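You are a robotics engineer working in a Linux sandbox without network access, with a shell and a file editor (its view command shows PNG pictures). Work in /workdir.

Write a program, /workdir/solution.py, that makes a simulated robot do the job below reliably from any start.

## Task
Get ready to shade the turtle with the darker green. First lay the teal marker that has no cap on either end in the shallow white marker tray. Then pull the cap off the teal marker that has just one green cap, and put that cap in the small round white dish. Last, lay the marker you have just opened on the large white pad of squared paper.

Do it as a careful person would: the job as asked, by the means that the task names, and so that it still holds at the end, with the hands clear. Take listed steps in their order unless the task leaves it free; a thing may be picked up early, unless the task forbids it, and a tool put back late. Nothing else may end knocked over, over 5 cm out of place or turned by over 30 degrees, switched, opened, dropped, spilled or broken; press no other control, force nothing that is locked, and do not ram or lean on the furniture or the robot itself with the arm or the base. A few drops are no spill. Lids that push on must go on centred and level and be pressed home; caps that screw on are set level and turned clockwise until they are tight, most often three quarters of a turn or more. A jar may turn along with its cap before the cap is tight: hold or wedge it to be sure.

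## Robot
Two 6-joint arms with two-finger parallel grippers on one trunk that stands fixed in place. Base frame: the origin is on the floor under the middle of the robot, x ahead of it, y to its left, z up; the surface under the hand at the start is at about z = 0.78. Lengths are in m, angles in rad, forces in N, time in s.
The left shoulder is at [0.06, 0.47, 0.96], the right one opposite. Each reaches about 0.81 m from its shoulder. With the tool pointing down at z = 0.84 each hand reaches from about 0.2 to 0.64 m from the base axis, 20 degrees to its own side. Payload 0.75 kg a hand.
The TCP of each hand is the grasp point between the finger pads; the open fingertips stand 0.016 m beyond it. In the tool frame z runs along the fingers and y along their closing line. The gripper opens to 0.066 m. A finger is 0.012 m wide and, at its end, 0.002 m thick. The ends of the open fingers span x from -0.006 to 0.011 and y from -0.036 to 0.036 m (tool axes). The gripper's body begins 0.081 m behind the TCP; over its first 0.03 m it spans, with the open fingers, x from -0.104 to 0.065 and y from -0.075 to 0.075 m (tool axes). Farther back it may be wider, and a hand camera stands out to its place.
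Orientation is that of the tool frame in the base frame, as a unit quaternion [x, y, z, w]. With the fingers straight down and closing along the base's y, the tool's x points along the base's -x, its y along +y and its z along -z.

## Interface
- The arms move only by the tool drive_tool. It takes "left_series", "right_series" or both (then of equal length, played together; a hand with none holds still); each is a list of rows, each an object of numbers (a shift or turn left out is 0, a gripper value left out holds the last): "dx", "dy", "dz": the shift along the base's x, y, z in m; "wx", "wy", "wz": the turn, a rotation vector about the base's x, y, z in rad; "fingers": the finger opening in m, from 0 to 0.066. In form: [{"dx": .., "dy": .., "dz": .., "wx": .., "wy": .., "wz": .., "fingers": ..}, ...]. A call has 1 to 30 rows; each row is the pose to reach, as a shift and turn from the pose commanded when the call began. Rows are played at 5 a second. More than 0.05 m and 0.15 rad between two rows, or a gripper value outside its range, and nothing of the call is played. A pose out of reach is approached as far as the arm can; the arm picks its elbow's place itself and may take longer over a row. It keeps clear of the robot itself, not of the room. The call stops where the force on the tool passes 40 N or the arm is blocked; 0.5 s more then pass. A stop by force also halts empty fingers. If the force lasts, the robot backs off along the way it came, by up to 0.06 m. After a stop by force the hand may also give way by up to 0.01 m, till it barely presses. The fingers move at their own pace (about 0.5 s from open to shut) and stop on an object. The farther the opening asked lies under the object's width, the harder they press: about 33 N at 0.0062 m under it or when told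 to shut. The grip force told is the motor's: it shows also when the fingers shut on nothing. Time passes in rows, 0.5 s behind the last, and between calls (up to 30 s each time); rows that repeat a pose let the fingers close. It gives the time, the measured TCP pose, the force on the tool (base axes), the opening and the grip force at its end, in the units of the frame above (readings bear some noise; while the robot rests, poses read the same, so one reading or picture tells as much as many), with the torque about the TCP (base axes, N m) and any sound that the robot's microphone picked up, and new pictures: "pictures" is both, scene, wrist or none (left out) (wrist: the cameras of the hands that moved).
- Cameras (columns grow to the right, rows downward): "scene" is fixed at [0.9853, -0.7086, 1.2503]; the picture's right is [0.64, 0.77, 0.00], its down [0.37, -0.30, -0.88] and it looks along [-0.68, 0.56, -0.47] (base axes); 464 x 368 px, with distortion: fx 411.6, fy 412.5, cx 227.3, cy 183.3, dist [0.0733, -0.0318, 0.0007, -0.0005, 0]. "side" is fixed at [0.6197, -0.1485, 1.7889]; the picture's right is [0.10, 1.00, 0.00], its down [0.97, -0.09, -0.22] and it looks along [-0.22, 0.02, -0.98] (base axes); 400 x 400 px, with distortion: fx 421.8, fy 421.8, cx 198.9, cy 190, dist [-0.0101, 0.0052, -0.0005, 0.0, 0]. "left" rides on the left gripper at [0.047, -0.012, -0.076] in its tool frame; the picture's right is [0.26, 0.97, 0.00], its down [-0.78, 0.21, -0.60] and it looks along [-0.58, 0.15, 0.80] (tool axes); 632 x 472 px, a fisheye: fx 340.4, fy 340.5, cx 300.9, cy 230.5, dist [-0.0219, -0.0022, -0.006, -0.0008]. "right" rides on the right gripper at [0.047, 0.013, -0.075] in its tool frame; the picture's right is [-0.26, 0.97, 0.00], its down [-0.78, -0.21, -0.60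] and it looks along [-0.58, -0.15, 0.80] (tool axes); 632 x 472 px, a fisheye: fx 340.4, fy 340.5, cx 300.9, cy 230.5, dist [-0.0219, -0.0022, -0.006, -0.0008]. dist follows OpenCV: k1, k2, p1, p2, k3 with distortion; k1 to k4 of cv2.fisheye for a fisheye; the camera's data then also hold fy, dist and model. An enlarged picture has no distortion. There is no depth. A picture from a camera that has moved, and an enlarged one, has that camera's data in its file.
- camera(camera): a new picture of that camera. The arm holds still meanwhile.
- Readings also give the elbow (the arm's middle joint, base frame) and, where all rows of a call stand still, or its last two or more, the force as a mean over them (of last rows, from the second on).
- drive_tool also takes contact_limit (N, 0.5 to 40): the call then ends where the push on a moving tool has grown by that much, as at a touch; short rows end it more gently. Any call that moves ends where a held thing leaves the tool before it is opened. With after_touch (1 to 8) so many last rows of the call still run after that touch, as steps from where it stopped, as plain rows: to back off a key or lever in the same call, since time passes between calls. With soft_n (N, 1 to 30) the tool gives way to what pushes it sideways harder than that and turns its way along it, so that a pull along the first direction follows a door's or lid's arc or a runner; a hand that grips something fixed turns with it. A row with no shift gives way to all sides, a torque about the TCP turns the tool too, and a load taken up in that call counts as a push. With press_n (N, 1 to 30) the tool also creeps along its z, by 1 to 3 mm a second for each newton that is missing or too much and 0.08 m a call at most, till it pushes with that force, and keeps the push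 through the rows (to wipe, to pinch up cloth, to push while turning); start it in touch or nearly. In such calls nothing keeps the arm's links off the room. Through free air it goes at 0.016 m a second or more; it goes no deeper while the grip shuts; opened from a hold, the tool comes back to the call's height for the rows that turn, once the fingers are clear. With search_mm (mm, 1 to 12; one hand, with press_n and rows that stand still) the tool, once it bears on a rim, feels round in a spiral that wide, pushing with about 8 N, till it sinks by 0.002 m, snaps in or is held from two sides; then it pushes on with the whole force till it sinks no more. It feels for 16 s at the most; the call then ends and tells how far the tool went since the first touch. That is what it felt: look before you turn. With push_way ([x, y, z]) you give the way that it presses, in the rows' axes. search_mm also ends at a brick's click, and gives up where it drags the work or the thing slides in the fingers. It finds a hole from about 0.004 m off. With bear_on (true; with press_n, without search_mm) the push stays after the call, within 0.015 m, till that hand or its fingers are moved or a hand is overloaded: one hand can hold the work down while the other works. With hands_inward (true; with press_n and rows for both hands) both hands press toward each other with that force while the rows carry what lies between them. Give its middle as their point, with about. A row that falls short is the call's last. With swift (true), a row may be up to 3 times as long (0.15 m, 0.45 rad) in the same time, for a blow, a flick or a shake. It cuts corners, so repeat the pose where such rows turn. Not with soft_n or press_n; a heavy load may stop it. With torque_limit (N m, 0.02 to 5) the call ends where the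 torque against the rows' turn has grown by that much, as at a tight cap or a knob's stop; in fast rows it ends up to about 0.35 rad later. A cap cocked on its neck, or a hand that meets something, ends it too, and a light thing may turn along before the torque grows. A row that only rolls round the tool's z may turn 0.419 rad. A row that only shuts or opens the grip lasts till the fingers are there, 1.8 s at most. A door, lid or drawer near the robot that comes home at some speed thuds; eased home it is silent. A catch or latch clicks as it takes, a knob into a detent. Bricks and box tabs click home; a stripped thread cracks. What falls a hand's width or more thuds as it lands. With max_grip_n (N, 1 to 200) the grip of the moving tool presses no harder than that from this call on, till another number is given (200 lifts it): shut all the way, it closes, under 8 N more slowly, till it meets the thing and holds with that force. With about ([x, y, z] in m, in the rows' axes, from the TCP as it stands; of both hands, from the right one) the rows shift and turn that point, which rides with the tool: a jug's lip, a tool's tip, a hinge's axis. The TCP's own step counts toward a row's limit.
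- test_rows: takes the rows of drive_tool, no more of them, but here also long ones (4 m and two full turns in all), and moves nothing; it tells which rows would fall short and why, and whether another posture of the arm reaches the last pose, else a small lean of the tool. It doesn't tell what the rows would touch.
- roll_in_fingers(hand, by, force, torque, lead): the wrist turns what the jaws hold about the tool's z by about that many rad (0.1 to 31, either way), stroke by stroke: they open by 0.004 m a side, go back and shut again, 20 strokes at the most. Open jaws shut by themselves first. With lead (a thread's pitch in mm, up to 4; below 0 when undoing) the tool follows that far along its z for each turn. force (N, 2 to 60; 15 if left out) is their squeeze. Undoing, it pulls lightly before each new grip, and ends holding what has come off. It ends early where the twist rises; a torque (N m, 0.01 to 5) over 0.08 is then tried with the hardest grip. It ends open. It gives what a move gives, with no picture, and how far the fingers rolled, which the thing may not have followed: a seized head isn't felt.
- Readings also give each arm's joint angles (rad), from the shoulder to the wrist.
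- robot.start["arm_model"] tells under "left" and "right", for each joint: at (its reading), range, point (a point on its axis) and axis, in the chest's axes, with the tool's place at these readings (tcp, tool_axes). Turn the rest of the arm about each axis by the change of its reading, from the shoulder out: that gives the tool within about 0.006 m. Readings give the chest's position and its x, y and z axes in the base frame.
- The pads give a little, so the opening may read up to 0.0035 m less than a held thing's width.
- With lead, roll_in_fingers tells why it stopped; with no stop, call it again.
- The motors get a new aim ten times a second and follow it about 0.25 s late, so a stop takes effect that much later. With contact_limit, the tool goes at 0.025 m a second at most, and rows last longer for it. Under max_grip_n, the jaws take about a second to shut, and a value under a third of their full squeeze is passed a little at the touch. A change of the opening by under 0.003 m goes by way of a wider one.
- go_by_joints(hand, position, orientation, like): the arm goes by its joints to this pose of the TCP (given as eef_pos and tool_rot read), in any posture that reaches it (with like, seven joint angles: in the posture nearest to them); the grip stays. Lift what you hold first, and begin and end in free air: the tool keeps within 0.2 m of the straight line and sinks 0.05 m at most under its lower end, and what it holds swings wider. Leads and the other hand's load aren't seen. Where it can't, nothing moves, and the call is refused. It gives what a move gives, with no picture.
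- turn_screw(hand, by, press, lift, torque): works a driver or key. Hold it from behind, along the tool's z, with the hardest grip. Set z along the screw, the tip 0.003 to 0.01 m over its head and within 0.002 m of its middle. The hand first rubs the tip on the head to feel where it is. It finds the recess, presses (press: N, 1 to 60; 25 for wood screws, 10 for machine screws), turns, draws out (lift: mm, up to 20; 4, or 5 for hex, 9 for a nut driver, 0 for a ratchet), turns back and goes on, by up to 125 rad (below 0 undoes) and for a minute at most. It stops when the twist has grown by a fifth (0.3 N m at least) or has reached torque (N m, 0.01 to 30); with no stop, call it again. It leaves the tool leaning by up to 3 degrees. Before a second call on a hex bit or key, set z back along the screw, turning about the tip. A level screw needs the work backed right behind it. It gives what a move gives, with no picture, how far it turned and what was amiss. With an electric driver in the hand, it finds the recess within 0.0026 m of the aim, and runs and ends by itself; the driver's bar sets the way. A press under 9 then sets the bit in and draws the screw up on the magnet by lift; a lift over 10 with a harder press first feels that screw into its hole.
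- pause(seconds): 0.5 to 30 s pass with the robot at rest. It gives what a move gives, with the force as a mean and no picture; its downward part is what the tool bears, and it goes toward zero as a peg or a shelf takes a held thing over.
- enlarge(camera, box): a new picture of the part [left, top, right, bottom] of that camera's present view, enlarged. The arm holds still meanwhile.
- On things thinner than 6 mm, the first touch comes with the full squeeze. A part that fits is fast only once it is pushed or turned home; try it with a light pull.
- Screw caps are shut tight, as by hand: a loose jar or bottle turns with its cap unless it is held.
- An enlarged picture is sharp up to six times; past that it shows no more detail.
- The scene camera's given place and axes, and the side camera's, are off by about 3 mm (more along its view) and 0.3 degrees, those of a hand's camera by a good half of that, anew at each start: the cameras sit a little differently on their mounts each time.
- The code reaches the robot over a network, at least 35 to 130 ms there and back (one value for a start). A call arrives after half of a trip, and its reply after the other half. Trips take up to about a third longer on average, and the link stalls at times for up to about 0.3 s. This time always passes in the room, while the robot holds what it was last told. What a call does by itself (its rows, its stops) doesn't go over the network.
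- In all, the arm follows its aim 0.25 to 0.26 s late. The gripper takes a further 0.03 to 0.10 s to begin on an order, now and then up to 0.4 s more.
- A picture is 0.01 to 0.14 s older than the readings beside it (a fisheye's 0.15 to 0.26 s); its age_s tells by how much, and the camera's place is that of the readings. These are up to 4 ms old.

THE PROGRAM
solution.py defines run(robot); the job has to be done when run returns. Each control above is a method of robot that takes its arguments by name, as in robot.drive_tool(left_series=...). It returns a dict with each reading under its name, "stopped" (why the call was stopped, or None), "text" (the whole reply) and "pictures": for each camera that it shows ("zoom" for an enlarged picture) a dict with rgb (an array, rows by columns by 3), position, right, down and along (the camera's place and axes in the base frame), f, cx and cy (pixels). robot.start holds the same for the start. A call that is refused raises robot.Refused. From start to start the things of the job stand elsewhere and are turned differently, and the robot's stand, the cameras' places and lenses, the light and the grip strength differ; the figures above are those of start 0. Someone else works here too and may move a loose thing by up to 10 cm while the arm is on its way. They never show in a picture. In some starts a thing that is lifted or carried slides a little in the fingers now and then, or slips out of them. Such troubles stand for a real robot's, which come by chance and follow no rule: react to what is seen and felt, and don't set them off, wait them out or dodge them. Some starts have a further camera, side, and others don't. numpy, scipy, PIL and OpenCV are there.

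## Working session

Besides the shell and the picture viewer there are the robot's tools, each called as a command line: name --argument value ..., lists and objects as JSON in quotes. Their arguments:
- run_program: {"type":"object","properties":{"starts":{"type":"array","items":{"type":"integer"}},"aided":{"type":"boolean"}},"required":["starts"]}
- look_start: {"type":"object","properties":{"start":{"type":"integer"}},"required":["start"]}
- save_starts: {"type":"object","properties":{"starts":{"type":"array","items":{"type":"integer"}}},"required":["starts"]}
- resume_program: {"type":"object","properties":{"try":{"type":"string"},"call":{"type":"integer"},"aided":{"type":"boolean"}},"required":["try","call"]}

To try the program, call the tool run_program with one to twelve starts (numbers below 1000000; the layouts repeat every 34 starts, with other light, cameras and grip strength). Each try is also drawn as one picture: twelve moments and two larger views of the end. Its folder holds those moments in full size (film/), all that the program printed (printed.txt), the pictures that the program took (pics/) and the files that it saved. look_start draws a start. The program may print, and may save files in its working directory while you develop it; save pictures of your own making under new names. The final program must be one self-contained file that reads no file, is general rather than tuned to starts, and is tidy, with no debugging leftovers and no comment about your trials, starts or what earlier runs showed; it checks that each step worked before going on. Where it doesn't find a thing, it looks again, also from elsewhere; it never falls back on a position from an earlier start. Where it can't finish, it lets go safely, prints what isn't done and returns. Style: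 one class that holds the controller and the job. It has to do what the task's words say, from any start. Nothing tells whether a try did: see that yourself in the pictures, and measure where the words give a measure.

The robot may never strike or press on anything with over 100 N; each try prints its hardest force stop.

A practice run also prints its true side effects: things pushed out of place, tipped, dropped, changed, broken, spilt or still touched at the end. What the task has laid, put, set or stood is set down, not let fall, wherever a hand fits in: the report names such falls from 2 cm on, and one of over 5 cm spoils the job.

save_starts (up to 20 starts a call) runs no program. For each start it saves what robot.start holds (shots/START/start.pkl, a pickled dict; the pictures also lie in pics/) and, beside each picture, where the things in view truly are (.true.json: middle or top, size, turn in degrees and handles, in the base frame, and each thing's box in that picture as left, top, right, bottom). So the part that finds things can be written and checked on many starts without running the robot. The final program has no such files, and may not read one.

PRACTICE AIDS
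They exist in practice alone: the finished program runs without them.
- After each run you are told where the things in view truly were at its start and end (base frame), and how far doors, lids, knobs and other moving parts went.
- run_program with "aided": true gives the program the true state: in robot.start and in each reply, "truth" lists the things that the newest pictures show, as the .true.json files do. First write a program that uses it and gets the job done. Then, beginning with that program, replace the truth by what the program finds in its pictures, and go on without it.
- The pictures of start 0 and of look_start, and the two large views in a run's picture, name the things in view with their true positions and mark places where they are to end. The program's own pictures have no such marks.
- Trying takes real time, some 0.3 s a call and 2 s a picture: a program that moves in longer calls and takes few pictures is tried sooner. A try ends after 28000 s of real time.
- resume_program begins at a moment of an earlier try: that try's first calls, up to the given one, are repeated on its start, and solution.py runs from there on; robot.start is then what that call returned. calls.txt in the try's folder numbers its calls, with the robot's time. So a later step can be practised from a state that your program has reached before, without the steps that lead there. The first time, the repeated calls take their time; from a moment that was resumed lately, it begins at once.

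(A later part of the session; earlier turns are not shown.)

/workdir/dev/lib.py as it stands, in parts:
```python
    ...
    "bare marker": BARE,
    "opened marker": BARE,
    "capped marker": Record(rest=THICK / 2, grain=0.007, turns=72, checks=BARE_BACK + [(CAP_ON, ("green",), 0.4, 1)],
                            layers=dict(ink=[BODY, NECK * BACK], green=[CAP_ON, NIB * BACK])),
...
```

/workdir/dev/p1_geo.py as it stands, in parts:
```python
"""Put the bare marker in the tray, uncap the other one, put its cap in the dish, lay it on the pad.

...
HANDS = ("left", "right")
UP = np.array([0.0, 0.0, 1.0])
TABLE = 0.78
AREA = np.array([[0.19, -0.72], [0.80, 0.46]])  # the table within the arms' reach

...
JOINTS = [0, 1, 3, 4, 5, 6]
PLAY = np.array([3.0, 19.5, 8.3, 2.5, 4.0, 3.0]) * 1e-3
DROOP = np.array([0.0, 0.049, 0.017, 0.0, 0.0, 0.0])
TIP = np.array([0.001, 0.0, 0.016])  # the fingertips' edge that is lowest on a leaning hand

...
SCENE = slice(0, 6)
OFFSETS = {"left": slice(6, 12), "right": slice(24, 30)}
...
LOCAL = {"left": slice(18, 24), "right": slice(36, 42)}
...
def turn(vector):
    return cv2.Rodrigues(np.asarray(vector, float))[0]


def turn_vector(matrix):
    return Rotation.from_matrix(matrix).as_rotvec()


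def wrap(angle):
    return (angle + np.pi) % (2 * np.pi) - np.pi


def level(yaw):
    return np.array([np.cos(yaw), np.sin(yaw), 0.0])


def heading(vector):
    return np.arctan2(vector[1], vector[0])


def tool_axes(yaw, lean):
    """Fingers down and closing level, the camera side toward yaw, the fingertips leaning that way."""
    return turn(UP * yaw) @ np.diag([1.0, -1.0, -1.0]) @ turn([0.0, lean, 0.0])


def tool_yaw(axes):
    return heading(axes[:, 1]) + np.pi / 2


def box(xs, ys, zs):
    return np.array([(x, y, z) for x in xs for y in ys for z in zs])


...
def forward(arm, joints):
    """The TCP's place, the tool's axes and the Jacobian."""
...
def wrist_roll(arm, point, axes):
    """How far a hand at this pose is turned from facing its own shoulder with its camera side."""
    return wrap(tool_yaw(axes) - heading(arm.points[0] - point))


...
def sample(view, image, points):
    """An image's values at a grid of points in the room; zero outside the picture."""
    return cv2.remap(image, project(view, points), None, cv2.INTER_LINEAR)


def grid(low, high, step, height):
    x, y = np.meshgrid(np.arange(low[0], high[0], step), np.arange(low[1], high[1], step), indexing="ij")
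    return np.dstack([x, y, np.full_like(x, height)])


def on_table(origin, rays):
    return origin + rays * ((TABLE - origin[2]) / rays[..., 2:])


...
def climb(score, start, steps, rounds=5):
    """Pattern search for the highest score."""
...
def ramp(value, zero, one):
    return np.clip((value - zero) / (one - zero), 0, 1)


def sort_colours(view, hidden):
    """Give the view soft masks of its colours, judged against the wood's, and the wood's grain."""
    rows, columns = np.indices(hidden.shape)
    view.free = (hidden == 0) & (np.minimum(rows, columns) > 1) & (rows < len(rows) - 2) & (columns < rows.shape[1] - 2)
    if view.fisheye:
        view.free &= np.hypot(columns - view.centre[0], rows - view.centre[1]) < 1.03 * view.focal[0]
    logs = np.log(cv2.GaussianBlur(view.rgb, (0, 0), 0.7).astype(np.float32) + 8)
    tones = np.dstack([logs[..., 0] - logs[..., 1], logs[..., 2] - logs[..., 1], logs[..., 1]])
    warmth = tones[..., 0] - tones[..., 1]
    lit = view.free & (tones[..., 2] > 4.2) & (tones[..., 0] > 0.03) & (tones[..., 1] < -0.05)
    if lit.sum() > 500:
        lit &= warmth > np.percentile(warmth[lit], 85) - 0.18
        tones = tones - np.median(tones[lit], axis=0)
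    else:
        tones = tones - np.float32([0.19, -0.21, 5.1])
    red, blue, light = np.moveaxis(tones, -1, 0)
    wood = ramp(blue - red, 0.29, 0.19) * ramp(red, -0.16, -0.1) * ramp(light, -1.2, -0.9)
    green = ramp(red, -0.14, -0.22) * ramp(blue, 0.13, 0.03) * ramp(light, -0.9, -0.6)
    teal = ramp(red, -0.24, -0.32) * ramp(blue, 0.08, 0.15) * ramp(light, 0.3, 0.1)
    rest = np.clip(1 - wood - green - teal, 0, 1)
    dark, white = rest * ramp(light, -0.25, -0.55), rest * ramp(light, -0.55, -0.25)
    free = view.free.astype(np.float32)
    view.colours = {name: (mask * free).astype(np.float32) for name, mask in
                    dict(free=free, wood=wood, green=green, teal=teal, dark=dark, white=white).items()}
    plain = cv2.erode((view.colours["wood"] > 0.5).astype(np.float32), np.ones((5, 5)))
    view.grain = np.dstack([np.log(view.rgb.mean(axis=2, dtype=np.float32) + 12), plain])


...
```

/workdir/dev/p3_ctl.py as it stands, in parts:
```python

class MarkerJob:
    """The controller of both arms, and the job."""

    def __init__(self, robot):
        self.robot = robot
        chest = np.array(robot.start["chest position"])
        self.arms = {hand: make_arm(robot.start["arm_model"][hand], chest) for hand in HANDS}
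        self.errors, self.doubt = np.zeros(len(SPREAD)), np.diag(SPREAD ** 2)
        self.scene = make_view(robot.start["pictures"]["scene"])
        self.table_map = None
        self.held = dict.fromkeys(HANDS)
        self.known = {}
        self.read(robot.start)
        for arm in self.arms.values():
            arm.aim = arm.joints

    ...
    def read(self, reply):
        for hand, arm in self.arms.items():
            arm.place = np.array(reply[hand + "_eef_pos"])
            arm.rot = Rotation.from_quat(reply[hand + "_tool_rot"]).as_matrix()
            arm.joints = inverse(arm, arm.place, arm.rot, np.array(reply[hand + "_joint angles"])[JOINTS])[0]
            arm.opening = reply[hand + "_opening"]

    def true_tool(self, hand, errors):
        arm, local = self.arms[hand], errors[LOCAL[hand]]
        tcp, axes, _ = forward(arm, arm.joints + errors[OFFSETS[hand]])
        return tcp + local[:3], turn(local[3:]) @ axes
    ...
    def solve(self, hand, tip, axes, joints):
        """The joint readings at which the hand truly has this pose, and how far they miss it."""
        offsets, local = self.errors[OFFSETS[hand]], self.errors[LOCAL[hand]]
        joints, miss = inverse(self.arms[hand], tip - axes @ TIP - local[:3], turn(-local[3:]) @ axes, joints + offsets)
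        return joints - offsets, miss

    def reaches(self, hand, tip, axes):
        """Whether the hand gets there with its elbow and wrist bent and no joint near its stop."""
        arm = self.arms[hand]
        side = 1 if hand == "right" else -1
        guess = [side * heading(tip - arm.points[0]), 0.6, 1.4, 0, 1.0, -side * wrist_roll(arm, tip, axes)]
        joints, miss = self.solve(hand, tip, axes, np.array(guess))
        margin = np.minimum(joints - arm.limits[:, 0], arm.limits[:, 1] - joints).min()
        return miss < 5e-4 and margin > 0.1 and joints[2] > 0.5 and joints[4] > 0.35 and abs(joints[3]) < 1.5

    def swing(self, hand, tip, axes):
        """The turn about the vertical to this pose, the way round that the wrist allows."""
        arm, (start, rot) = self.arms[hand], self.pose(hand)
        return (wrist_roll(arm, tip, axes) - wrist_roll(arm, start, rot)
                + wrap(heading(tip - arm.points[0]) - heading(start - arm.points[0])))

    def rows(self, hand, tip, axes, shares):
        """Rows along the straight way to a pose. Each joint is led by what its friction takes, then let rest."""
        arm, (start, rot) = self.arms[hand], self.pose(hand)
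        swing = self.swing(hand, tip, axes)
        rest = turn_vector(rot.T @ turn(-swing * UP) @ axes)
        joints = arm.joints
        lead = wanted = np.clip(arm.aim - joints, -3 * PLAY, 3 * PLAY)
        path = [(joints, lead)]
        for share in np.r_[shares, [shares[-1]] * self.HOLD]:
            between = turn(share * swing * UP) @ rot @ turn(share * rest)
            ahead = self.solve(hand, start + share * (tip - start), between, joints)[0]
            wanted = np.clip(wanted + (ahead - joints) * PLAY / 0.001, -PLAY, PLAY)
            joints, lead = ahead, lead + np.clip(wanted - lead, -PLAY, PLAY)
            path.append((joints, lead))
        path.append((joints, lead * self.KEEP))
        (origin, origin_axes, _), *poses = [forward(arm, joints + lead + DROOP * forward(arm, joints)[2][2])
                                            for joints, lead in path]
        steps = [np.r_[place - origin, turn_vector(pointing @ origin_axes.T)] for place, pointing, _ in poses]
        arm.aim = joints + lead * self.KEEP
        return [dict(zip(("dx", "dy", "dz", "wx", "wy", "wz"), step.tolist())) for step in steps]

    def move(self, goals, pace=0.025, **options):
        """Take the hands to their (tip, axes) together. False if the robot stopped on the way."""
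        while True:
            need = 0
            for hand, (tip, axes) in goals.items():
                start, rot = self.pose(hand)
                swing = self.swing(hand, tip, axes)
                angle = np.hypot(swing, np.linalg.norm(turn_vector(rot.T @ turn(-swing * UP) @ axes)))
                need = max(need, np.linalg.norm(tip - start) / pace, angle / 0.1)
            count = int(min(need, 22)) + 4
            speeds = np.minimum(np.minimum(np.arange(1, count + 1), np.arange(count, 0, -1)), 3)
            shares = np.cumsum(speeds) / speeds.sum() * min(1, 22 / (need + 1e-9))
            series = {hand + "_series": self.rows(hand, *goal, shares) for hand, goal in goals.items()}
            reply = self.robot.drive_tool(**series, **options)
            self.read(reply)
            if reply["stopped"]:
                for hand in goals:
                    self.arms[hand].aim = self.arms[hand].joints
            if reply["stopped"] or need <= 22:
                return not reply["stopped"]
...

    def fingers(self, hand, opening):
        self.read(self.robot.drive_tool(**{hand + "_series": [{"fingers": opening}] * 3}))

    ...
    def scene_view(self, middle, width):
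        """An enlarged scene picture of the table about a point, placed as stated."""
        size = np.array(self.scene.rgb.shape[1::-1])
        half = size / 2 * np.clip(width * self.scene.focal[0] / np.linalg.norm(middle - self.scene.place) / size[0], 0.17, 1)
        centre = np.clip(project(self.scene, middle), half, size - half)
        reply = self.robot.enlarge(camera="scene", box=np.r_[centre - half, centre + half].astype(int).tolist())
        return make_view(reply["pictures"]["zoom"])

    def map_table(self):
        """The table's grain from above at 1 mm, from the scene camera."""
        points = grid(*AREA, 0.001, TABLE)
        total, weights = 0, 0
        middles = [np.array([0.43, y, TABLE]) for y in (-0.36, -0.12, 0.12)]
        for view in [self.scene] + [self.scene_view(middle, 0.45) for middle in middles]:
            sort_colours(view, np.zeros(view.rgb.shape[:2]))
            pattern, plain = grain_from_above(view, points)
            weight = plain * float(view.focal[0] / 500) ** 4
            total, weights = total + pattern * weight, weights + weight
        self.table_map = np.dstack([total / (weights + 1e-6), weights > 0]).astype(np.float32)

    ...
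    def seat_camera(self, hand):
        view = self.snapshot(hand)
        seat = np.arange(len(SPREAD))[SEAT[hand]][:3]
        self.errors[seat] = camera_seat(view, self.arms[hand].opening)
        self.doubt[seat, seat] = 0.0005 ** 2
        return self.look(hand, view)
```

```bash
cd /workdir/dev && python3 - <<'E'
g=open('p1_geo.py').read()
old=g[g.index("    rest = np.clip(1 - wood"):g.index("    plain = cv2.erode((view.colours")]
new='''    white = np.clip(1 - wood - green - teal, 0, 1) * ramp(light, -0.55, -0.25)
    view.colours = (np.dstack([wood, green, teal, white]) * free[..., None]).astype(np.float32)
'''
g=g.replace(old,new).replace('view.colours["wood"]','view.colours[..., WOOD]')
g=g.replace("    view.free = (hidden","    free = (hidden").replace("        view.free &=","        free &=").replace("lit = view.free &","lit = free &")
g=g.replace('''PLAY = np.array([3.0, 19.5, 8.3, 2.5, 4.0, 3.0]) * 1e-3
''','''PLAY = np.array([3.0, 3.0, 7.5, 2.5, 4.0, 3.0]) * 1e-3
DRAG = np.array([0.0, 0.03, 0.0, 0.0, 0.0, 0.0])
''').replace("TIP = np.array","HAND_LENGTH, STRETCH = 0.216, 0.578  # wrist to fingertips; shoulder to wrist with the elbow still bent\nTIP = np.array")
g=g.replace('''AREA = np''','''WOOD, GREEN, TEAL, WHITE = range(4)
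AREA = np''')
open('p1_geo.py','w').write(g)
E
cat > p2_see.py <<'E'


# ---------------------------------------------------------------- the things, and finding them

def circle(radius, centre=(0, 0, 0)):
    return np.array([radius * level(angle) for angle in np.arange(24) * np.pi / 12]) + centre


def rod(*sections):
    """A round piece along x, from (x, radius) pairs."""
    return np.vstack([circle(radius, (0, 0, x))[::3, ::-1] for x, radius in sections])


THICK, HALF_LENGTH, CAP_AT = 0.013, 0.072, 0.0615
BACK = np.array([-1, 1, 1])
BODY = box((-0.044, 0.044), (-THICK / 2, THICK / 2), (-THICK / 2, THICK / 2))
NECK, NIB = rod((0.044, 0.0048), (0.056, 0.0045), (0.062, 0.0025)), rod((0.062, 0.0022), (HALF_LENGTH, 0))
CAP = box((-0.0175, 0.0175), (-0.007, 0.007), (-THICK / 2, THICK / 2))
CAP_ON = CAP + [CAP_AT, 0, 0]
PAD_HALF, STRIP_HALF = 0.094, 0.0315
STRIP_MIDDLE, STRIP_AXES = np.array([-0.0315, -0.004, 0]), turn(np.radians(37) * UP)
STRIP = box((-0.105, 0.105), (-STRIP_HALF, STRIP_HALF), (0,)) @ STRIP_AXES.T + STRIP_MIDDLE
TURTLE = circle(0.017, (0.015, 0.03, 0))
TRAY_MARKERS = [BODY[:, [1, 0, 2]] + [x, 0, 0] for x in (-0.082, -0.042, -0.002)]
BOWL = np.vstack([circle(0.0445), circle(0.036, (0, 0, -0.018)), circle(0.024, (0, 0, -0.033))])

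# How much wood, green, teal and white speak for each colour: glare whitens a marker, and white things bear others.
EVIDENCE = {TEAL: (0, 0, 1, 0.4), GREEN: (0, 1, 0, 0.2), WHITE: (0, 1, 1, 1)}

# A shape: convex pieces by colour; checks (a piece, a colour, its least and largest share there); its origin's
# height; the blur that it stands out from; its turns in steps of 5 degrees; and the least match that counts.
BARE_END = [(rod((0.05, 0.003), (0.059, 0.002)), TEAL, 0.4, 1), (CAP_ON, GREEN, 0, 0.3)]
BARE_BACK = [(part * BACK, *rule) for part, *rule in BARE_END] + [(BODY, TEAL, 0.15, 1)]
SMALL = dict(rest=THICK / 2, blur=0.007, least=0.3)
BARE = Record(pieces={TEAL: [BODY, NECK, NECK * BACK], GREEN: [NIB, NIB * BACK]}, checks=BARE_END + BARE_BACK,
              turns=36, **SMALL)
SHAPES = {
    "bare marker": BARE,
    "opened marker": BARE,
    "capped marker": Record(pieces={TEAL: [BODY, NECK * BACK], GREEN: [CAP_ON, NIB * BACK]},
                            checks=BARE_BACK + [(CAP_ON, GREEN, 0.4, 1)], turns=72, **SMALL),
    "cap": Record(pieces={GREEN: [CAP]}, turns=36, **SMALL,
                  checks=[(CAP, GREEN, 0.4, 1)] + [(CAP + [x, 0, 0], colour, 0, 0.4)
                                                   for x in (-0.038, 0.038) for colour in (TEAL, GREEN)]),
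    "tray": Record(pieces={WHITE: [box((-0.105, 0.105), (-0.09, 0.09), (0, -0.009))], TEAL: TRAY_MARKERS},
                   checks=[(part, TEAL, 0.15, 1) for part in TRAY_MARKERS[1:]], rest=0.011, blur=0.01, turns=72, least=0.45),
    "pad": Record(pieces={WHITE: [box((-PAD_HALF, PAD_HALF), (-PAD_HALF, PAD_HALF), (0,)), STRIP], GREEN: [TURTLE]},
                  checks=[(TURTLE, WHITE, 0, 0.7), (TURTLE, WOOD, 0, 0.5)], rest=0.004, blur=0.01, turns=72, least=0.5),
    "dish": Record(pieces={WHITE: [BOWL]}, checks=[(BOWL, WHITE, 0.5, 1)], rest=0.033, blur=0.01, turns=1, least=0.65),
}


def contrast(value, known, blur):
    """How far each value stands out from the known values around it."""
    return value - known * cv2.GaussianBlur(value, (0, 0), blur) / (cv2.GaussianBlur(known, (0, 0), blur) + 1e-3)


def make_sight(view, shape, middle, radius, step):
    """What a view shows about a point, redrawn on a level plane, with the contrast of the shape's colours."""
    extent = max(np.linalg.norm(part, axis=1).max() for parts in shape.pieces.values() for part in parts)
    half = int((radius + extent) / step) * step
    points = grid(middle - half, middle + half + step / 2, step, middle[2])
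    colours = sample(view, view.colours, points)
    known, blur = colours.sum(axis=2), shape.blur / step
    return Record(eye=view.place, corner=points[0, 0], step=step, colours=colours, known=known, blur=blur,
                  contrast={colour: contrast(colours @ np.float32(EVIDENCE[colour]), known, blur) for colour in shape.pieces})


def cover(sight, parts, place, axes):
    """The cells of a sight that these pieces of a thing would cover."""
    mask = np.zeros(sight.known.shape, np.uint8)
    for part in parts:
        rays = place + part @ axes.T - sight.eye
        cells = (sight.eye + rays * ((sight.corner[2] - sight.eye[2]) / rays[:, 2:]) - sight.corner) / sight.step
        cv2.fillConvexPoly(mask, cv2.convexHull(np.round(cells[:, 1::-1] * 16).astype(np.int32)), 1, cv2.LINE_8, 4)
    return mask


def agreement(sights, shape, place, axes):
    """The number of cells over which the sights bear out the shape at this pose."""
    masks = [(sight.contrast[colour], cover(sight, parts, place, axes))
             for sight in sights for colour, parts in shape.pieces.items()]
    return sum(cv2.mean(image, mask)[0] * cv2.countNonZero(mask) for image, mask in masks)


def judge(sights, shape, place, axes):
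    """A thing at this pose: how well it matches, how much of it is seen, and how its checks come out."""
    ideal, whole = np.zeros(len(sights)), np.zeros(len(sights))
    for k, sight in enumerate(sights):
        for parts in shape.pieces.values():
            mask = cover(sight, parts, place, axes).astype(np.float32)
            ideal[k] += (contrast(mask * sight.known, sight.known, sight.blur) * mask).sum()
            whole[k] += (contrast(mask, np.ones_like(mask), sight.blur) * mask).sum()
    verdicts = []
    for part, colour, least, most in shape.checks:
        shares = np.sum([cv2.mean(sight.colours, cover(sight, [part], place, axes)) for sight in sights], axis=0)
        if shares.sum() > 0.2:
            verdicts.append(least <= shares[colour] / shares.sum() <= most)
    match = agreement(sights, shape, place, axes) / (ideal.sum() + 1e-6)
    seen = 1 - np.prod(1 - ideal / (whole + 1e-6))
    return Record(place=place, axes=axes, match=match, seen=seen, checked=len(verdicts) == len(shape.checks),
                  likely=match > shape.least and seen > 0.3 and all(verdicts))


def fit(views, shape, place, axes, freedom):
    """The pose near this one at which the shape suits the views best; freedom is along and about its axes."""
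    sights = [make_sight(view, shape, place, 0.035, shape.blur / 10) for view in views]

    def pose(change):
        return place + axes @ (change * freedom)[:3], axes @ turn((change * freedom)[3:])

    change = climb(lambda change: agreement(sights, shape, *pose(change)) - 15 * change @ change,
                   np.zeros(6), 0.5 * (np.array(freedom) > 0))
    return judge(sights, shape, *pose(change))


def correlate(image, mask):
    """The image's sum under the mask, for the mask's middle at each cell."""
    left, top, width, height = cv2.boundingRect(mask)
    middle = len(mask) // 2
    half = max(middle - left, middle - top, left + width - middle, top + height - middle)
    kernel = mask[max(middle - half, 0):middle + half + 1, max(middle - half, 0):middle + half + 1]
    return cv2.filter2D(image, -1, kernel.astype(np.float32), borderType=cv2.BORDER_CONSTANT)


def candidates(views, shape, middle, radius):
    """The few poses within this radius at which a lying thing suits the views best, the nearer favoured."""
    step, yaws = shape.blur * 0.45, np.radians(5) * np.arange(shape.turns)
    sights = [make_sight(view, shape, middle, radius, step) for view in views]
    scores = np.array([sum(correlate(sight.contrast[colour], cover(sight, parts, middle, turn(yaw * UP)))
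                           for sight in sights for colour, parts in shape.pieces.items()) for yaw in yaws])
    places = sights[0].corner + np.dstack([*np.indices(scores.shape[1:]), np.zeros(scores.shape[1:])]) * step
    distance = np.linalg.norm(places - middle, axis=2)
    on_top = ((places[..., :2] > AREA[0]) & (places[..., :2] < AREA[1])).all(axis=2)
    best = scores.max(axis=0) * (1 - distance) * (distance < radius) * on_top
    least = 0.3 * best.max()
    for _ in range(8):
        row, column = np.unravel_index(best.argmax(), best.shape)
        if best[row, column] <= max(least, 3):
            return
        thing = fit(views, shape, places[row, column], turn(yaws[scores[:, row, column].argmax()] * UP),
                    [0.01, 0.01, 0, 0, 0, 0.1 * (shape.turns > 1)])
        yield thing
        near = np.abs((places - thing.place) @ thing.axes)
        best[(near[..., 0] < 0.05) & (near[..., 1] < 0.02)] = best[row, column] = 0


# ---------------------------------------------------------------- where things are laid

# The height of each holder's floor, and the part of it (x and y from, to) in which a thing counts as laid.
FLOORS = {"tray": 0.004, "pad": 0.004, "dish": 0.007}
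ROOM = {"tray": np.array([[0.008, -0.085], [0.1, 0.085]]), "pad": PAD_HALF * np.array([[-1, -1], [1, 1]]),
        "dish": 0.033 * np.array([[-1, -1], [1, 1]])}


def margin(holder, points):
    """How far these points, in a holder's frame, keep inside its room."""
    return np.minimum(points[..., :2] - ROOM[holder][0], ROOM[holder][1] - points[..., :2]).min(axis=(-2, -1))


def pad_spots():
    """Places and turns for a marker on the pad: well inside it, and beside the turtle's card where it can be."""
    places, spots = grid((-0.04, -0.04), (0.045, 0.045), 0.01, 0).reshape(-1, 3), []
    for yaw in np.radians(np.arange(7, 360, 10)):
        points = places[:, None] + np.linspace(-HALF_LENGTH, HALF_LENGTH, 5)[:, None] * level(yaw)
        beside = np.abs((points - STRIP_MIDDLE) @ STRIP_AXES[:, 1]) - STRIP_HALF
        inside = margin("pad", points)
        merit = 2 * np.minimum(inside, 0.016) + np.clip(beside, 0, 0.018) @ [0.1, 0.2, 0.4, 0.2, 0.1]
        spots += [(value, place, yaw) for value, place in zip(merit[inside > 0.004], places[inside > 0.004])]
    return [(place, yaw) for _, place, yaw in sorted(spots, key=lambda spot: -spot[0])]


SPOTS = {"tray": [(np.array([0.052, 0, 0]), side * np.pi / 2 + skew) for skew in (0, 0.2, -0.2) for side in (-1, 1)],
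         "pad": pad_spots(),
         "dish": [(np.zeros(3), np.radians(yaw)) for yaw in (-90, -110, -70, -130, -20, -160)]}
E
python3 - <<'E'
s=open('/workdir/dev/p3_ctl.py').read()
# constructor / read
s=s.replace('''        self.held = dict.fromkeys(HANDS)
        self.known = {}
''','''        self.known = {}  # each thing as it was last seen
        self.grips = dict.fromkeys(HANDS)  # what each hand holds, placed from its fingertips in its axes
        self.undone = [deed for deed, _ in STEPS]
''')
s=s.replace('''            arm.opening = reply[hand + "_opening"]
''','''            arm.opening = reply[hand + "_opening"]
            if self.grips[hand] and arm.opening < 0.007:
                print(f"The {self.grips[hand].name} has slipped out of the {hand} hand.")
                self.forget_grip(hand)
''')
old=s[s.index("    def reaches(self"):s.index("    def swing(self")]
new='''    def reaches(self, hand, tip, axes):
        """Whether the hand gets there with its elbow and wrist bent and no joint near its stop."""
        arm, side = self.arms[hand], 1 if hand == "right" else -1
        roll = wrist_roll(arm, tip, axes)
        if np.linalg.norm(tip - HAND_LENGTH * axes[:, 2] - arm.points[1]) > STRETCH or abs(roll) > 2.95:
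            return False
        guess = [side * heading(tip - arm.points[0]), 0.6, 1.4, 0, 1.0, -side * roll]
        joints, miss = self.solve(hand, tip, axes, np.array(guess))
        spare = np.minimum(joints - arm.limits[:, 0], arm.limits[:, 1] - joints).min()
        return miss < 5e-4 and spare > 0.1 and joints[4] > 0.35 and abs(joints[3]) < 1.5

'''
s=s.replace(old,new)
old=s[s.index("    def rows(self"):s.index("    def fingers(self")]
new='''    def rows(self, hand, tip, axes, shares):
        """Rows along the straight way to a pose, each joint led by what its friction and droop take."""
        arm, (start, rot) = self.arms[hand], self.pose(hand)
        swing = self.swing(hand, tip, axes)
        rest = turn_vector(rot.T @ turn(-swing * UP) @ axes)
        joints, lever = arm.joints, forward(arm, arm.joints)[2][2]
        lead = wanted = arm.aim - joints
        origin, origin_axes, _ = forward(arm, joints + lead + DROOP * lever)
        rows = []
        for share in shares:
            between = turn(share * swing * UP) @ rot @ turn(share * rest)
            ahead = self.solve(hand, start + share * (tip - start), between, joints)[0]
            lever = forward(arm, ahead)[2][2]
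            play = PLAY + DRAG * np.abs(lever)
            wanted = np.clip(wanted + (ahead - joints) * play / 0.001, -play, play)
            joints, lead = ahead, lead + np.clip(wanted - lead, -play, play)
            place, pointing, _ = forward(arm, joints + lead + DROOP * lever)
            step = np.r_[place - origin, turn_vector(pointing @ origin_axes.T)]
            rows.append(dict(zip(("dx", "dy", "dz", "wx", "wy", "wz"), step.tolist())))
        return rows, lead

    def move(self, goals, pace=0.025):
        """Take the hands to their (tip, axes) together, by at most pace a row."""
        need = np.inf
        while need > 24:
            need = 0
            for hand, (tip, axes) in goals.items():
                start, rot = self.pose(hand)
                swing = self.swing(hand, tip, axes)
                angle = np.hypot(swing, np.linalg.norm(turn_vector(rot.T @ turn(-swing * UP) @ axes)))
                need = max(need, np.linalg.norm(tip - start) / pace, angle / 0.1)
            count = int(min(need, 24)) + 4
            speeds = np.minimum(np.minimum(np.arange(1, count + 1), np.arange(count, 0, -1)), 3)
            shares = np.cumsum(speeds) / speeds.sum() * min(1, 24 / (need + 1e-9))
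            plans = {hand: self.rows(hand, *goal, np.r_[shares, shares[-1]]) for hand, goal in goals.items()}
            reply = self.robot.drive_tool(**{hand + "_series": rows for hand, (rows, _) in plans.items()})
            self.read(reply)
            for hand, (_, lead) in plans.items():
                self.arms[hand].aim = self.arms[hand].joints + (0 if reply["stopped"] else lead)
            if reply["stopped"]:
                self.read(self.robot.pause(seconds=1))
                raise RuntimeError("a move was cut short")

    def travel(self, hand, tip, axes):
        """Go to a pose: up first and down last if it lies aside, low with a load, slowly near the table."""
        start, rot = self.pose(hand)
        height = TABLE + (CARRY if self.grips[hand] else CRUISE)
        if np.linalg.norm((tip - start)[:2]) + 0.05 * abs(self.swing(hand, tip, axes)) > 0.015:
            if start[2] < height - 0.005:
                self.move({hand: (np.r_[start[:2], height], rot)}, 0.01)
            self.move({hand: (np.r_[tip[:2], max(tip[2], height)], axes)}, 0.015 if self.grips[hand] else 0.025)
            if tip[2] > height - 0.005:
                return
        if self.pose(hand)[0][2] > tip[2] + 0.012:
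            self.move({hand: (tip + 0.008 * UP, axes)}, 0.012)
        self.move({hand: (tip, axes)}, 0.008)

'''
s=s.replace(old,new)
s=s.replace('''    def map_table(self):''','''    def overview(self, middle):
        """An enlarged scene picture about a point, placed where the camera truly is."""
        view, error = self.scene_view(middle, 0.5), self.errors[SCENE]
        view.place, view.axes = view.place + error[:3], turn(error[3:]) @ view.axes
        sort_colours(view, np.zeros(view.rgb.shape[:2]))
        return view

    def map_table(self):''')
s=s.replace('''        middles = [np.array([0.43, y, TABLE]) for y in (-0.36, -0.12, 0.12)]
''','').replace("for middle in middles]","for middle in MIDDLES]")
s=s.replace('''

class MarkerJob:''','''

# ---------------------------------------------------------------- the job

CARRY, CRUISE = 0.044, 0.09  # the fingertips' height over the table on their way, with a load and without
DEPTH = 0.003  # how far the fingertips reach below the middle of what they grip
MIDDLES = [np.array([0.43, y, TABLE]) for y in (-0.36, -0.12, 0.12)]
LOOKOUTS = {hand: [(np.array(tip), tool_axes(*np.radians(angles))) for tip, angles in poses] for hand, poses in {
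    "left": [((0.32, 0.3, 1.03), (170, 10)), ((0.33, 0.1, 0.98), (-150, 15)), ((0.3, 0.28, 1.0), (-130, 20))],
    "right": [((0.36, -0.38, 1.03), (190, 10)), ((0.48, -0.27, 1.0), (190, 10)), ((0.38, -0.14, 0.98), (120, 25))]}.items()}
STEPS = [("lay the bare marker in the tray", ("right", "bare marker", "tray")),
         ("pull the cap off the other marker", None),
         ("put the cap in the dish", ("left", "cap", "dish")),
         ("lay the opened marker on the pad", ("right", "opened marker", "pad"))]


def make_grip(name):
    """The hold to take on a thing: the hand leans so that its camera sees it and the other hand has room."""
    ahead, lean = {"capped marker": (0.008, 30), "cap": (0.0015, 22)}.get(name, (0.0, 25))
    axes = tool_axes(0, np.radians(lean)).T
    return Record(name=name, place=axes @ [ahead, 0, DEPTH], axes=axes)


def hand_pose(grip, place, axes):
    """The fingertips and the tool's axes at which the gripped thing has this pose."""
    axes = axes @ grip.axes.T
    return place - axes @ grip.place, axes


class MarkerJob:''')
open('/workdir/dev/p3_ctl.py','w').write(s)
E
cat > p4_job.py <<'E'

    # ------------------------------------------------------------ finding

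    def floor(self, point):
        """The height of what a thing at this point lies on."""
        for holder, height in FLOORS.items():
            found = self.known.get(holder)
            if found and (np.abs((point - found.place) @ found.axes)[:2] < ROOM[holder][1]).all():
                return TABLE + height
        return TABLE

    def identify(self, name, views, middle, radius):
        """Look for a thing in these views. Half seen, it counts only where it was before."""
        shape, last = SHAPES[name], self.known.get(name)
        twins = [found for other, found in self.known.items() if other != name and SHAPES[other] is shape]
        middle = np.r_[middle[:2], (TABLE if name in FLOORS else self.floor(middle)) + shape.rest]
        for thing in candidates(views, shape, middle, radius):
            stayed = last and np.linalg.norm((thing.place - last.place)[:2]) < 0.012
            taken = any(np.linalg.norm((thing.place - twin.place)[:2]) < 0.025 for twin in twins)
            if thing.likely and (stayed or thing.checked and thing.seen > 0.5 and not taken):
                if last and shape.turns == 36 and thing.axes[:, 0] @ last.axes[:, 0] < 0:
                    thing.axes = thing.axes * [-1, -1, 1]
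                self.known[name] = thing
                return True
        return False

    def outlooks(self, hand, name):
        """Views to seek a thing in, each with a middle and a radius: from here first, then from elsewhere."""
        last = self.known.get(name)
        if last:
            for aside in ([0, 0, 0], [-0.04, 0.03, 0.08], [0.02, -0.06, 0.15]):
                if any(aside):
                    low = 0 if self.grips[hand] else 1
                    tip = np.r_[last.place[:2] + aside[:2], TABLE + CARRY + low * aside[2]]
                    if not self.reaches(hand, tip, self.pose(hand)[1]):
                        continue
                    self.travel(hand, tip, self.pose(hand)[1])
                view = self.look(hand)
                self.check_grip(hand, [view])
                if name not in FLOORS:
                    yield [view], last.place, 0.14
                yield [view, self.overview(last.place)], last.place, 0.14
        for middle in MIDDLES:
            yield [self.overview(middle)], middle, 0.3
        self.set_down(hand)
        for tip, axes in LOOKOUTS[hand]:
            self.travel(hand, tip, axes)
            view = self.look(hand)
            yield [view], on_table(view.place, view.axes[:, 2]), 0.3

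    def locate(self, hand, name):
        if not any(self.identify(name, *outlook) for outlook in self.outlooks(hand, name)):
            raise RuntimeError(f"the {name} is not to be seen")

    def survey(self):
        """Map the table, calibrate both arms from their lookouts, and find the things of the job."""
        views = []
        for step in range(3):
            self.move({hand: LOOKOUTS[hand][step] for hand in HANDS})
            if step == 0:
                self.map_table()
            views += [self.seat_camera(hand) if step == 0 else self.look(hand) for hand in HANDS]
        for name, hand in (("tray", "right"), ("pad", "right"), ("dish", "left"),
                           ("bare marker", "right"), ("capped marker", "right")):
            own = views[HANDS.index(hand)::2][::-1]
            if not any(self.identify(name, [view], on_table(view.place, view.axes[:, 2]), 0.3) for view in own):
                self.locate(hand, name)

    # ------------------------------------------------------------ handling

    def held_pose(self, hand):
        if not self.grips[hand]:
            raise RuntimeError(f"the {hand} hand is empty")
        grip, (tip, axes) = self.grips[hand], self.pose(hand)
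        return tip + axes @ grip.place, axes @ grip.axes

    def check_grip(self, hand, views):
        """Measure how the held thing sits in the fingers. False if the views don't show it there."""
        grip = self.grips[hand]
        if not grip:
            return False
        tilts = 0.1 * (grip.name != "cap")
        thing = fit(views, SHAPES[grip.name], *self.held_pose(hand), [0.012, 0.003, 0.004, 0, tilts, 0.03])
        if thing.likely:
            tip, axes = self.pose(hand)
            grip.place, grip.axes = axes.T @ (thing.place - tip), axes.T @ thing.axes
        return thing.likely

    def forget_grip(self, hand):
        """The hand holds nothing any more; its thing is to be sought below where it was."""
        place, axes = self.held_pose(hand)
        self.known[self.grips[hand].name] = Record(place=np.r_[place[:2], self.floor(place) + THICK / 2],
                                                   axes=turn(heading(axes[:, 0]) * UP))
        self.grips[hand] = None

    def shut(self, hand, grip):
        self.fingers(hand, 0.0)
        if not 0.0095 < self.arms[hand].opening < 0.0165:
            self.fingers(hand, 0.034)
            raise RuntimeError(f"the {hand} hand has missed the {grip.name}")
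        self.grips[hand] = grip

    def let_go(self, hand):
        """Open just enough, rise straight up, and open wide."""
        self.forget_grip(hand)
        self.fingers(hand, 0.026)
        tip, axes = self.pose(hand)
        self.move({hand: (np.r_[tip[:2], TABLE + CRUISE], axes)}, 0.01)
        self.fingers(hand, 0.066)

    def set_down(self, hand):
        """Lay whatever the hand holds on what is below it."""
        if self.grips[hand]:
            place, (tip, axes) = self.held_pose(hand)[0], self.pose(hand)
            self.travel(hand, tip + (self.floor(place) + THICK / 2 + 0.001 - place[2]) * UP, axes)
        if self.grips[hand]:
            self.let_go(hand)

    def make_room(self, hand, point):
        """Take the other hand off to its own side if it is near this point."""
        other, side = ("left", 1) if hand == "right" else ("right", -1)
        tip, axes = self.pose(other)
        if np.linalg.norm((tip - point)[:2]) < 0.2:
            self.travel(other, np.array([0.36, point[1] + side * 0.24, max(tip[2], TABLE + CARRY)]), axes)

    def aim(self, hand, grip, target, spots):
        """The hand's pose for the first of these spots on the target that it reaches; those before are dropped."""
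        found = self.known[target]
        height = TABLE + FLOORS[target] + 0.001 if target in FLOORS else self.floor(found.place)
        while spots:
            place = np.r_[(found.place + found.axes @ spots[0][0])[:2], height + THICK / 2]
            tip, axes = hand_pose(grip, place, found.axes @ turn(spots[0][1] * UP))
            if all(self.reaches(hand, tip + rise * UP, axes) for rise in (0, 0.05)):
                return tip, axes
            spots.pop(0)
        raise RuntimeError(f"the {target} is out of the {hand} hand's reach")

    def approach(self, hand, grip, target, spots, rises, within):
        """Go down to a spot on the target, finding the target anew at each height and following it."""
        spots, stage, loaded = list(spots), 0, self.grips[hand]
        tip, axes = self.aim(hand, grip, target, spots)
        for _ in range(12):
            self.make_room(hand, tip)
            self.travel(hand, tip + rises[stage] * UP, axes)
            self.locate(hand, target)
            if loaded and not self.grips[hand]:
                raise RuntimeError(f"the {grip.name} is no longer in the hand")
            tip, axes = self.aim(hand, grip, target, spots)
            miss = np.linalg.norm((tip - self.pose(hand)[0])[:2]) + 0.05 * abs(self.swing(hand, tip, axes))
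            low = self.pose(hand)[0][2] < tip[2] + 0.004
            if stage == len(rises) - 1 and miss < within and low:
                return
            stage = 0 if miss > 0.025 else min(stage + 1, len(rises) - (1 if miss < within else 2))
        raise RuntimeError(f"the {hand} hand can't settle on the {target}")

    def grasp_spots(self, hand, name):
        """The ways to grip a lying thing: in line with it first, and with the least swing of the wrist."""
        found, grip = self.known[name], make_grip(name)
        ways = [0] if name == "capped marker" else sorted((0, np.pi), key=lambda way: abs(
            self.swing(hand, *hand_pose(grip, found.place, found.axes @ turn(way * UP)))))
        return [(np.zeros(3), way + skew) for skew in (0, 0.15, -0.15, 0.3, -0.3, 0.45, -0.45) for way in ways]

    def hover(self, hand, name):
        """Look at a lying thing from above, with the fingers wide."""
        tip, axes = self.aim(hand, make_grip(name), name, self.grasp_spots(hand, name))
        self.make_room(hand, tip)
        self.travel(hand, tip + 0.1 * UP, axes)
        if self.arms[hand].opening < 0.06:
            self.fingers(hand, 0.066)
        self.locate(hand, name)

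    def pick(self, hand, name):
        grip = make_grip(name)
        self.fingers(hand, 0.034)
        self.approach(hand, grip, name, self.grasp_spots(hand, name), (0.07, 0.028, 0), 0.007)
        self.shut(hand, grip)
        tip, axes = self.pose(hand)
        self.move({hand: (np.r_[tip[:2], TABLE + CARRY], axes)}, 0.008)
        if not self.check_grip(hand, [self.look(hand)]):
            self.set_down(hand)
            raise RuntimeError(f"the {hand} hand hasn't got hold of the {name}")

    def lies_in(self, hand, name, holder):
        thing = self.known[name]
        if np.linalg.norm((thing.place - self.known[holder].place)[:2]) > 0.16:
            return False
        self.locate(hand, holder)
        half = (0.01 if name == "cap" else 0.066) * thing.axes[:, 0]
        found = self.known[holder]
        return margin(holder, (thing.place + [-half, half] - found.place) @ found.axes) > 0

    def put(self, hand, name, holder):
        """Bring a thing into its holder, unless it is seen to lie there. True once it is seen there."""
        if not self.grips[hand]:
            self.hover(hand, name)
            if self.lies_in(hand, name, holder):
                return True
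            self.pick(hand, name)
        self.approach(hand, self.grips[hand], holder, SPOTS[holder], (0.036, 0), 0.008)
        self.let_go(hand)
        return False

    # ------------------------------------------------------------ pulling the cap off

    def meeting_pose(self):
        """Where the marker is held for both hands to reach it, its cap to the left and clear of the dish."""
        dish = self.known["dish"].place
        places = [np.array([x, y, TABLE + CARRY + DEPTH]) for y in (-0.06, -0.09, -0.12) for x in (0.38, 0.34, 0.41, 0.3)]
        places.sort(key=lambda place: -min(0.09, *(np.linalg.norm((place + [0, y, 0] - dish)[:2]) for y in (0, 0.06, 0.12))))
        axes = turn(np.pi / 2 * UP)
        for place in places:
            if self.reaches("left", *self.cap_pose(place, axes)):
                return place, axes
        raise RuntimeError("the hands find no place to meet")

    @staticmethod
    def cap_pose(place, axes):
        """The left hand's pose on the cap of a marker with this pose."""
        return hand_pose(make_grip("cap"), place + CAP_AT * axes[:, 0], turn(heading(-axes[:, 0]) * UP))

    def grip_cap(self):
        """Bring the left hand in from above and behind the cap, both cameras watching it, and shut."""
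        self.fingers("left", 0.04)
        for back in (0.07, 0.025, 0, 0, 0, 0):
            place, axes = self.held_pose("right")
            tip, pointing = self.cap_pose(place, axes)
            self.move({"left": (tip + back * (axes[:, 0] + UP), pointing)}, max(0.005, back / 3))
            if not self.check_grip("right", [self.look(hand) for hand in HANDS]):
                raise RuntimeError("the capped marker isn't seen in the right hand")
            if self.grips["right"].place[0] < -0.004:
                raise RuntimeError("the marker is gripped too near its cap")
            miss = (self.cap_pose(*self.held_pose("right"))[0] - self.pose("left")[0]) @ axes
            if (np.abs(miss) < [0.005, 0.003, 0.003]).all():
                return self.shut("left", make_grip("cap"))
        raise RuntimeError("the left hand can't settle on the cap")

    def uncap(self):
        """Hold the marker in the right hand and pull its cap off with the left. True once they are apart."""
        if not self.grips["right"]:
            self.hover("right", "capped marker")
            self.pick("right", "capped marker")
        self.travel("right", *hand_pose(self.grips["right"], *self.meeting_pose()))
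        try:
            self.grip_cap()
            along = self.held_pose("right")[1][:, 0]
            self.grips["right"].name = "opened marker"
            self.move({hand: (self.pose(hand)[0] + way * along, self.pose(hand)[1])
                       for hand, way in (("left", 0.04), ("right", -0.02))}, 0.004)
            views = [self.look(hand) for hand in HANDS]
            if all([self.check_grip(hand, views) for hand in HANDS]):
                return True
        except RuntimeError as setback:
            print(f"Setback: {setback}.")
        return self.sort_out()

    def sort_out(self):
        """After a pull gone wrong: lay everything down and see whether the cap is off."""
        middle = self.pose("right")[0]
        for hand in HANDS:
            self.set_down(hand)
        self.fingers("left", 0.066)
        self.move({"left": (self.pose("left")[0] + [0, 0.04, 0.06], self.pose("left")[1])}, 0.01)
        self.travel("left", *LOOKOUTS["left"][-1])
        self.fingers("right", 0.066)
        for rise in (0.09, 0.15, 0.2):
            self.travel("right", np.r_[middle[0], middle[1] + rise / 3, TABLE + rise], self.pose("right")[1])
            views = [self.look("right")]
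            if self.identify("capped marker", views, middle, 0.2):
                return False
            if self.identify("opened marker", views, middle, 0.2):
                self.known.setdefault("cap", self.known["opened marker"])
                return True
        return False

    # ------------------------------------------------------------ the whole job

    def persist(self, placing):
        """Try a step till it is seen to be done."""
        for _ in range(8):
            try:
                if self.put(*placing) if placing else self.uncap():
                    return
            except (RuntimeError, self.robot.Refused) as setback:
                print(f"Setback: {setback}.")
        raise RuntimeError("too many setbacks")

    def park(self, hand):
        self.set_down(hand)
        self.travel(hand, *LOOKOUTS[hand][-1 if hand == "left" else 0])

    def run(self):
        try:
            self.survey()
            for deed, placing in STEPS:
                self.persist(placing)
                self.undone.remove(deed)
            for deed, placing in STEPS:
                if placing:
                    self.undone.append(deed)
                    self.persist(placing)
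                    self.undone.remove(deed)
        except (RuntimeError, self.robot.Refused) as reason:
            print(f"Giving up: {reason}.")
        for hand in HANDS:
            try:
                self.park(hand)
            except (RuntimeError, self.robot.Refused) as reason:
                print(f"The {hand} hand isn't parked: {reason}.")
        print("Not done: " + "; ".join(self.undone) + "." if self.undone else "The job is done.")


def run(robot):
    MarkerJob(robot).run()
E
cat > t3.py <<'E'


import pickle, io, builtins, time as _time, traceback
np.set_printoptions(precision=1, suppress=True, linewidth=250)
LOG=open('log.txt','w')
def log(*a): builtins.print(*a,file=LOG); LOG.flush()
def print(*a): builtins.print(*a); log('#####',*a)
TN={'bare marker':'light green marker','capped marker':'dark green marker','opened marker':'dark green marker','cap':'dark green brush tip cap','tray':'marker tray','pad':'grid paper pad','dish':'bead dish'}
class Spy:
    def __init__(s, robot): s.r=robot; s.start=robot.start; s.Refused=robot.Refused; s.truth={}; s.n=0; s.note(robot.start)
    def note(s, r):
        if 'left_eef_pos' in r: s.last=r
        t=r.get('truth') or []
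        if isinstance(t,dict): t=t.get('things',[x for v in t.values() if isinstance(v,list) for x in v])
        for x in t:
            if 'centre' in x:
                o=s.truth.get(x['name'])
                if o and np.linalg.norm(np.subtract(o['centre'],x['centre']))>.004 and x['centre'][2]<.8 and o['centre'][2]<.8: log('   TRUTH-MOVED',x['name'],o['centre'],o.get('yaw'),'->',x['centre'],x.get('yaw'))
                s.truth[x['name']]=x
        if r.get('stopped'): print('   STOP call',s.n,r.get('time'),r['stopped'][:150])
        for l in r.get('text','').split('\n'):
            if 'sound' in l or 'short' in l: log('   TEXT',l[:200])
    def __getattr__(s,n):
        def f(**k):
            r=getattr(s.r,n)(**k); s.n+=1; s.note(r); return r
        return f
_cand=candidates
def candidates(views,shape,middle,radius):
    for t in _cand(views,shape,middle,radius):
        log('      cand',t.place*1000,f"{np.degrees(heading(t.axes[:,0])):.0f} m{t.match:.2f} s{t.seen:.2f}",'likely' if t.likely else 'no','checked' if t.checked else '?'); yield t
_fit=fit
def fit(*a):
    global LASTFIT
    LASTFIT=_fit(*a); return LASTFIT
class Dev(MarkerJob):
    def keep(s,v,hand):
        v.id=len(s.views)
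        s.views.append(dict(hand=hand,v={k:getattr(v,k) for k in ('place','axes','fisheye','focal','centre','dist')},png=cv2.imencode('.png',v.rgb)[1],hidden=cv2.imencode('.png',(v.colours.sum(2)==0).astype(np.uint8))[1],truth=dict(s.robot.truth),pose={h:s.pose(h) for h in HANDS},opening={h:s.arms[h].opening for h in HANDS},grips={h:dict(vars(g)) if g else None for h,g in s.grips.items()},call=s.robot.n))
        return v
    def look(s,hand,view=None):
        v=s.keep(super().look(hand,view),hand); e=s.errors
        log('look',v.id,hand,'call',s.robot.n,s.pose(hand)[0]*1000,np.round(getattr(v,'matches',0),2).tolist(),'off',np.degrees(e[OFFSETS[hand]]),'loc',e[LOCAL[hand]][:3]*1000)
        return v
    def overview(s,m): return s.keep(super().overview(m),'scene')
    def tr(s,name,place,axes):
        t=s.robot.truth.get(TN[name])
        if not t: return ''
        e=place-t['centre']
        if 'marker' in name: e=e+.0145*axes[:,0]*(1 if name!='bare marker' else -np.sign(e@axes[:,0]))
        if name=='dish': e[2]-=.016
        return f"ERR {e*1000} true yaw {t.get('yaw')} tilt {t.get('tilt')}"
    def identify(s,name,views,middle,radius):
        t=_time.time(); ok=super().identify(name,views,middle,radius); k=s.known.get(name)
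        log('  identify',name,[v.id for v in views],radius,f'{_time.time()-t:.1f}s','FOUND '+f"m{k.match:.2f} s{k.seen:.2f} "+s.tr(name,k.place,k.axes) if ok else 'NOT FOUND')
        return ok
    def check_grip(s,hand,views):
        ok=super().check_grip(hand,views); g=s.grips[hand]
        if g:
            t=LASTFIT; n=make_grip(g.name if g.name!='opened marker' else 'capped marker')
            log('  grip',hand,g.name,[v.id for v in views],'OK' if ok else 'BAD',f"m{t.match:.2f} s{t.seen:.2f}",'shift',n.axes.T@(g.place-n.place)*1000,'rot',np.degrees(turn_vector(n.axes.T@g.axes)),f'pitch {np.degrees(np.arcsin(t.axes[2,0])):.1f}',s.tr(g.name,t.place,t.axes))
        return ok
    def move(s,goals,pace=0.025):
        try: super().move(goals,pace)
        finally:
            for h,(t,a) in goals.items(): log('   move',h,t*1000,f'yaw {np.degrees(wrap(tool_yaw(a))):.0f}','err',(s.pose(h)[0]-t)*1000,f"{np.degrees(np.linalg.norm(turn_vector(s.pose(h)[1]@a.T))):.1f}",'F',s.robot.last[h+'_wrist_force'],'op',s.arms[h].opening,'t',s.robot.last['time'])
    def fingers(s,hand,o):
        super().fingers(hand,o); log('   fingers',hand,o,s.arms[hand].opening,s.robot.last[hand+'_gripper_force'])
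    def persist(s,p):
        log('=== step',p); super().persist(p)
def run(robot):
    j=Dev(Spy(robot)); j.views=[]; t=_time.time()
    try: j.run()
    finally: pickle.dump(j.views,open('views.pkl','wb')); log('real',_time.time()-t,'cpu',_time.process_time())
E
cat > build.sh <<'E'
cd /workdir/dev
cat p1_geo.py p2_see.py p3_ctl.py p4_job.py > lib.py
cat lib.py t3.py > ../solution.py
python3 -c "import lib"
E
sh build.sh
```

```text
(no output)
```

run_program --starts '[0]' --aided true

```text
start 0: the program ran to its end; ended at 985 s after 524 calls; force stops 0; side effects: bead dish was pushed out of place; picture: runs/008_start0/film.png
truly, at the start (base frame, m): light green marker middle [0.37, -0.135, 0.786], turned 0.0 degrees; marker tray top [0.38, -0.37, 0.782], turned 90.0 degrees; dark green marker middle [0.45, -0.015, 0.787], turned 0.0 degrees; dark green brush tip cap middle [0.45, 0.032, 0.787], turned 0.0 degrees; bead dish top [0.317, 0.202, 0.787], turned -168.0 degrees; grid paper pad middle [0.644, -0.244, 0.782], turned 1.0 degrees; bead dish middle [0.317, 0.202, 0.797], turned -168.0 degrees; sky blue brush tip cap middle [0.316, -0.371, 0.791], turned 89.0 degrees; sky blue marker middle [0.363, -0.372, 0.791], turned 89.0 degrees; marker tray middle [0.38, -0.37, 0.786], turned 90.0 degrees; pink brush tip cap middle [0.318, -0.411, 0.791], turned 90.0 degrees; sky blue fine tip cap middle [0.44, -0.373, 0.791], turned -91.0 degrees; pink marker middle [0.365, -0.411, 0.791], turned 90.0 degrees; yellow brush tip cap middle [0.32, -0.451, 0.791], turned 91.0 degrees; pink fine tip cap middle [0.442, -0.411, 0.791], turned -90.0 degrees; yellow marker middle [0.367, -0.45, 0.791], turned 91.0 degrees
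truly, at the end (base frame, m): light green marker middle [0.364, -0.318, 0.79], turned 89.0 degrees; marker tray top [0.38, -0.37, 0.782], turned 90.0 degrees; dark green marker middle [0.377, -0.065, 0.786], turned 0.0 degrees; dark green brush tip cap middle [0.336, 0.262, 0.787], turned -180.0 degrees; bead dish top [0.313, 0.339, 0.787], turned 148.0 degrees; grid paper pad middle [0.644, -0.244, 0.782], turned 1.0 degrees; bead dish middle [0.313, 0.339, 0.797], turned 148.0 degrees; sky blue marker middle [0.363, -0.372, 0.791], turned 89.0 degrees; pink marker middle [0.365, -0.411, 0.791], turned 90.0 degrees; sky blue brush tip cap middle [0.316, -0.371, 0.791], turned 89.0 degrees; pink brush tip cap middle [0.318, -0.411, 0.791], turned 90.0 degrees; marker tray middle [0.38, -0.37, 0.786], turned 90.0 degrees; yellow marker middle [0.367, -0.45, 0.791], turned 91.0 degrees; sky blue fine tip cap middle [0.44, -0.373, 0.791], turned -91.0 degrees; yellow brush tip cap middle [0.32, -0.451, 0.791], turned 91.0 degrees; pink fine tip cap middle [0.442, -0.411, 0.791], turned -90.0 degrees
truly, parts that move: spray button slides from 0 (shut) to 6 (open) mm: -0 at the start, -0 to -0 on the way, -0 at the end
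Setback: the right hand hasn't got hold of the capped marker.
Setback: the cap is no longer in the hand.
Setback: the cap is no longer in the hand.
Setback: the cap is no longer in the hand.
Setback: the cap is no longer in the hand.
Setback: the cap is no longer in the hand.
Setback: the cap is no longer in the hand.
Setback: the cap is no longer in the hand.
Setback: the cap is no longer in the hand.
Giving up: too many setbacks.
Not done: put the cap in the dish; lay the opened marker on the pad.
```

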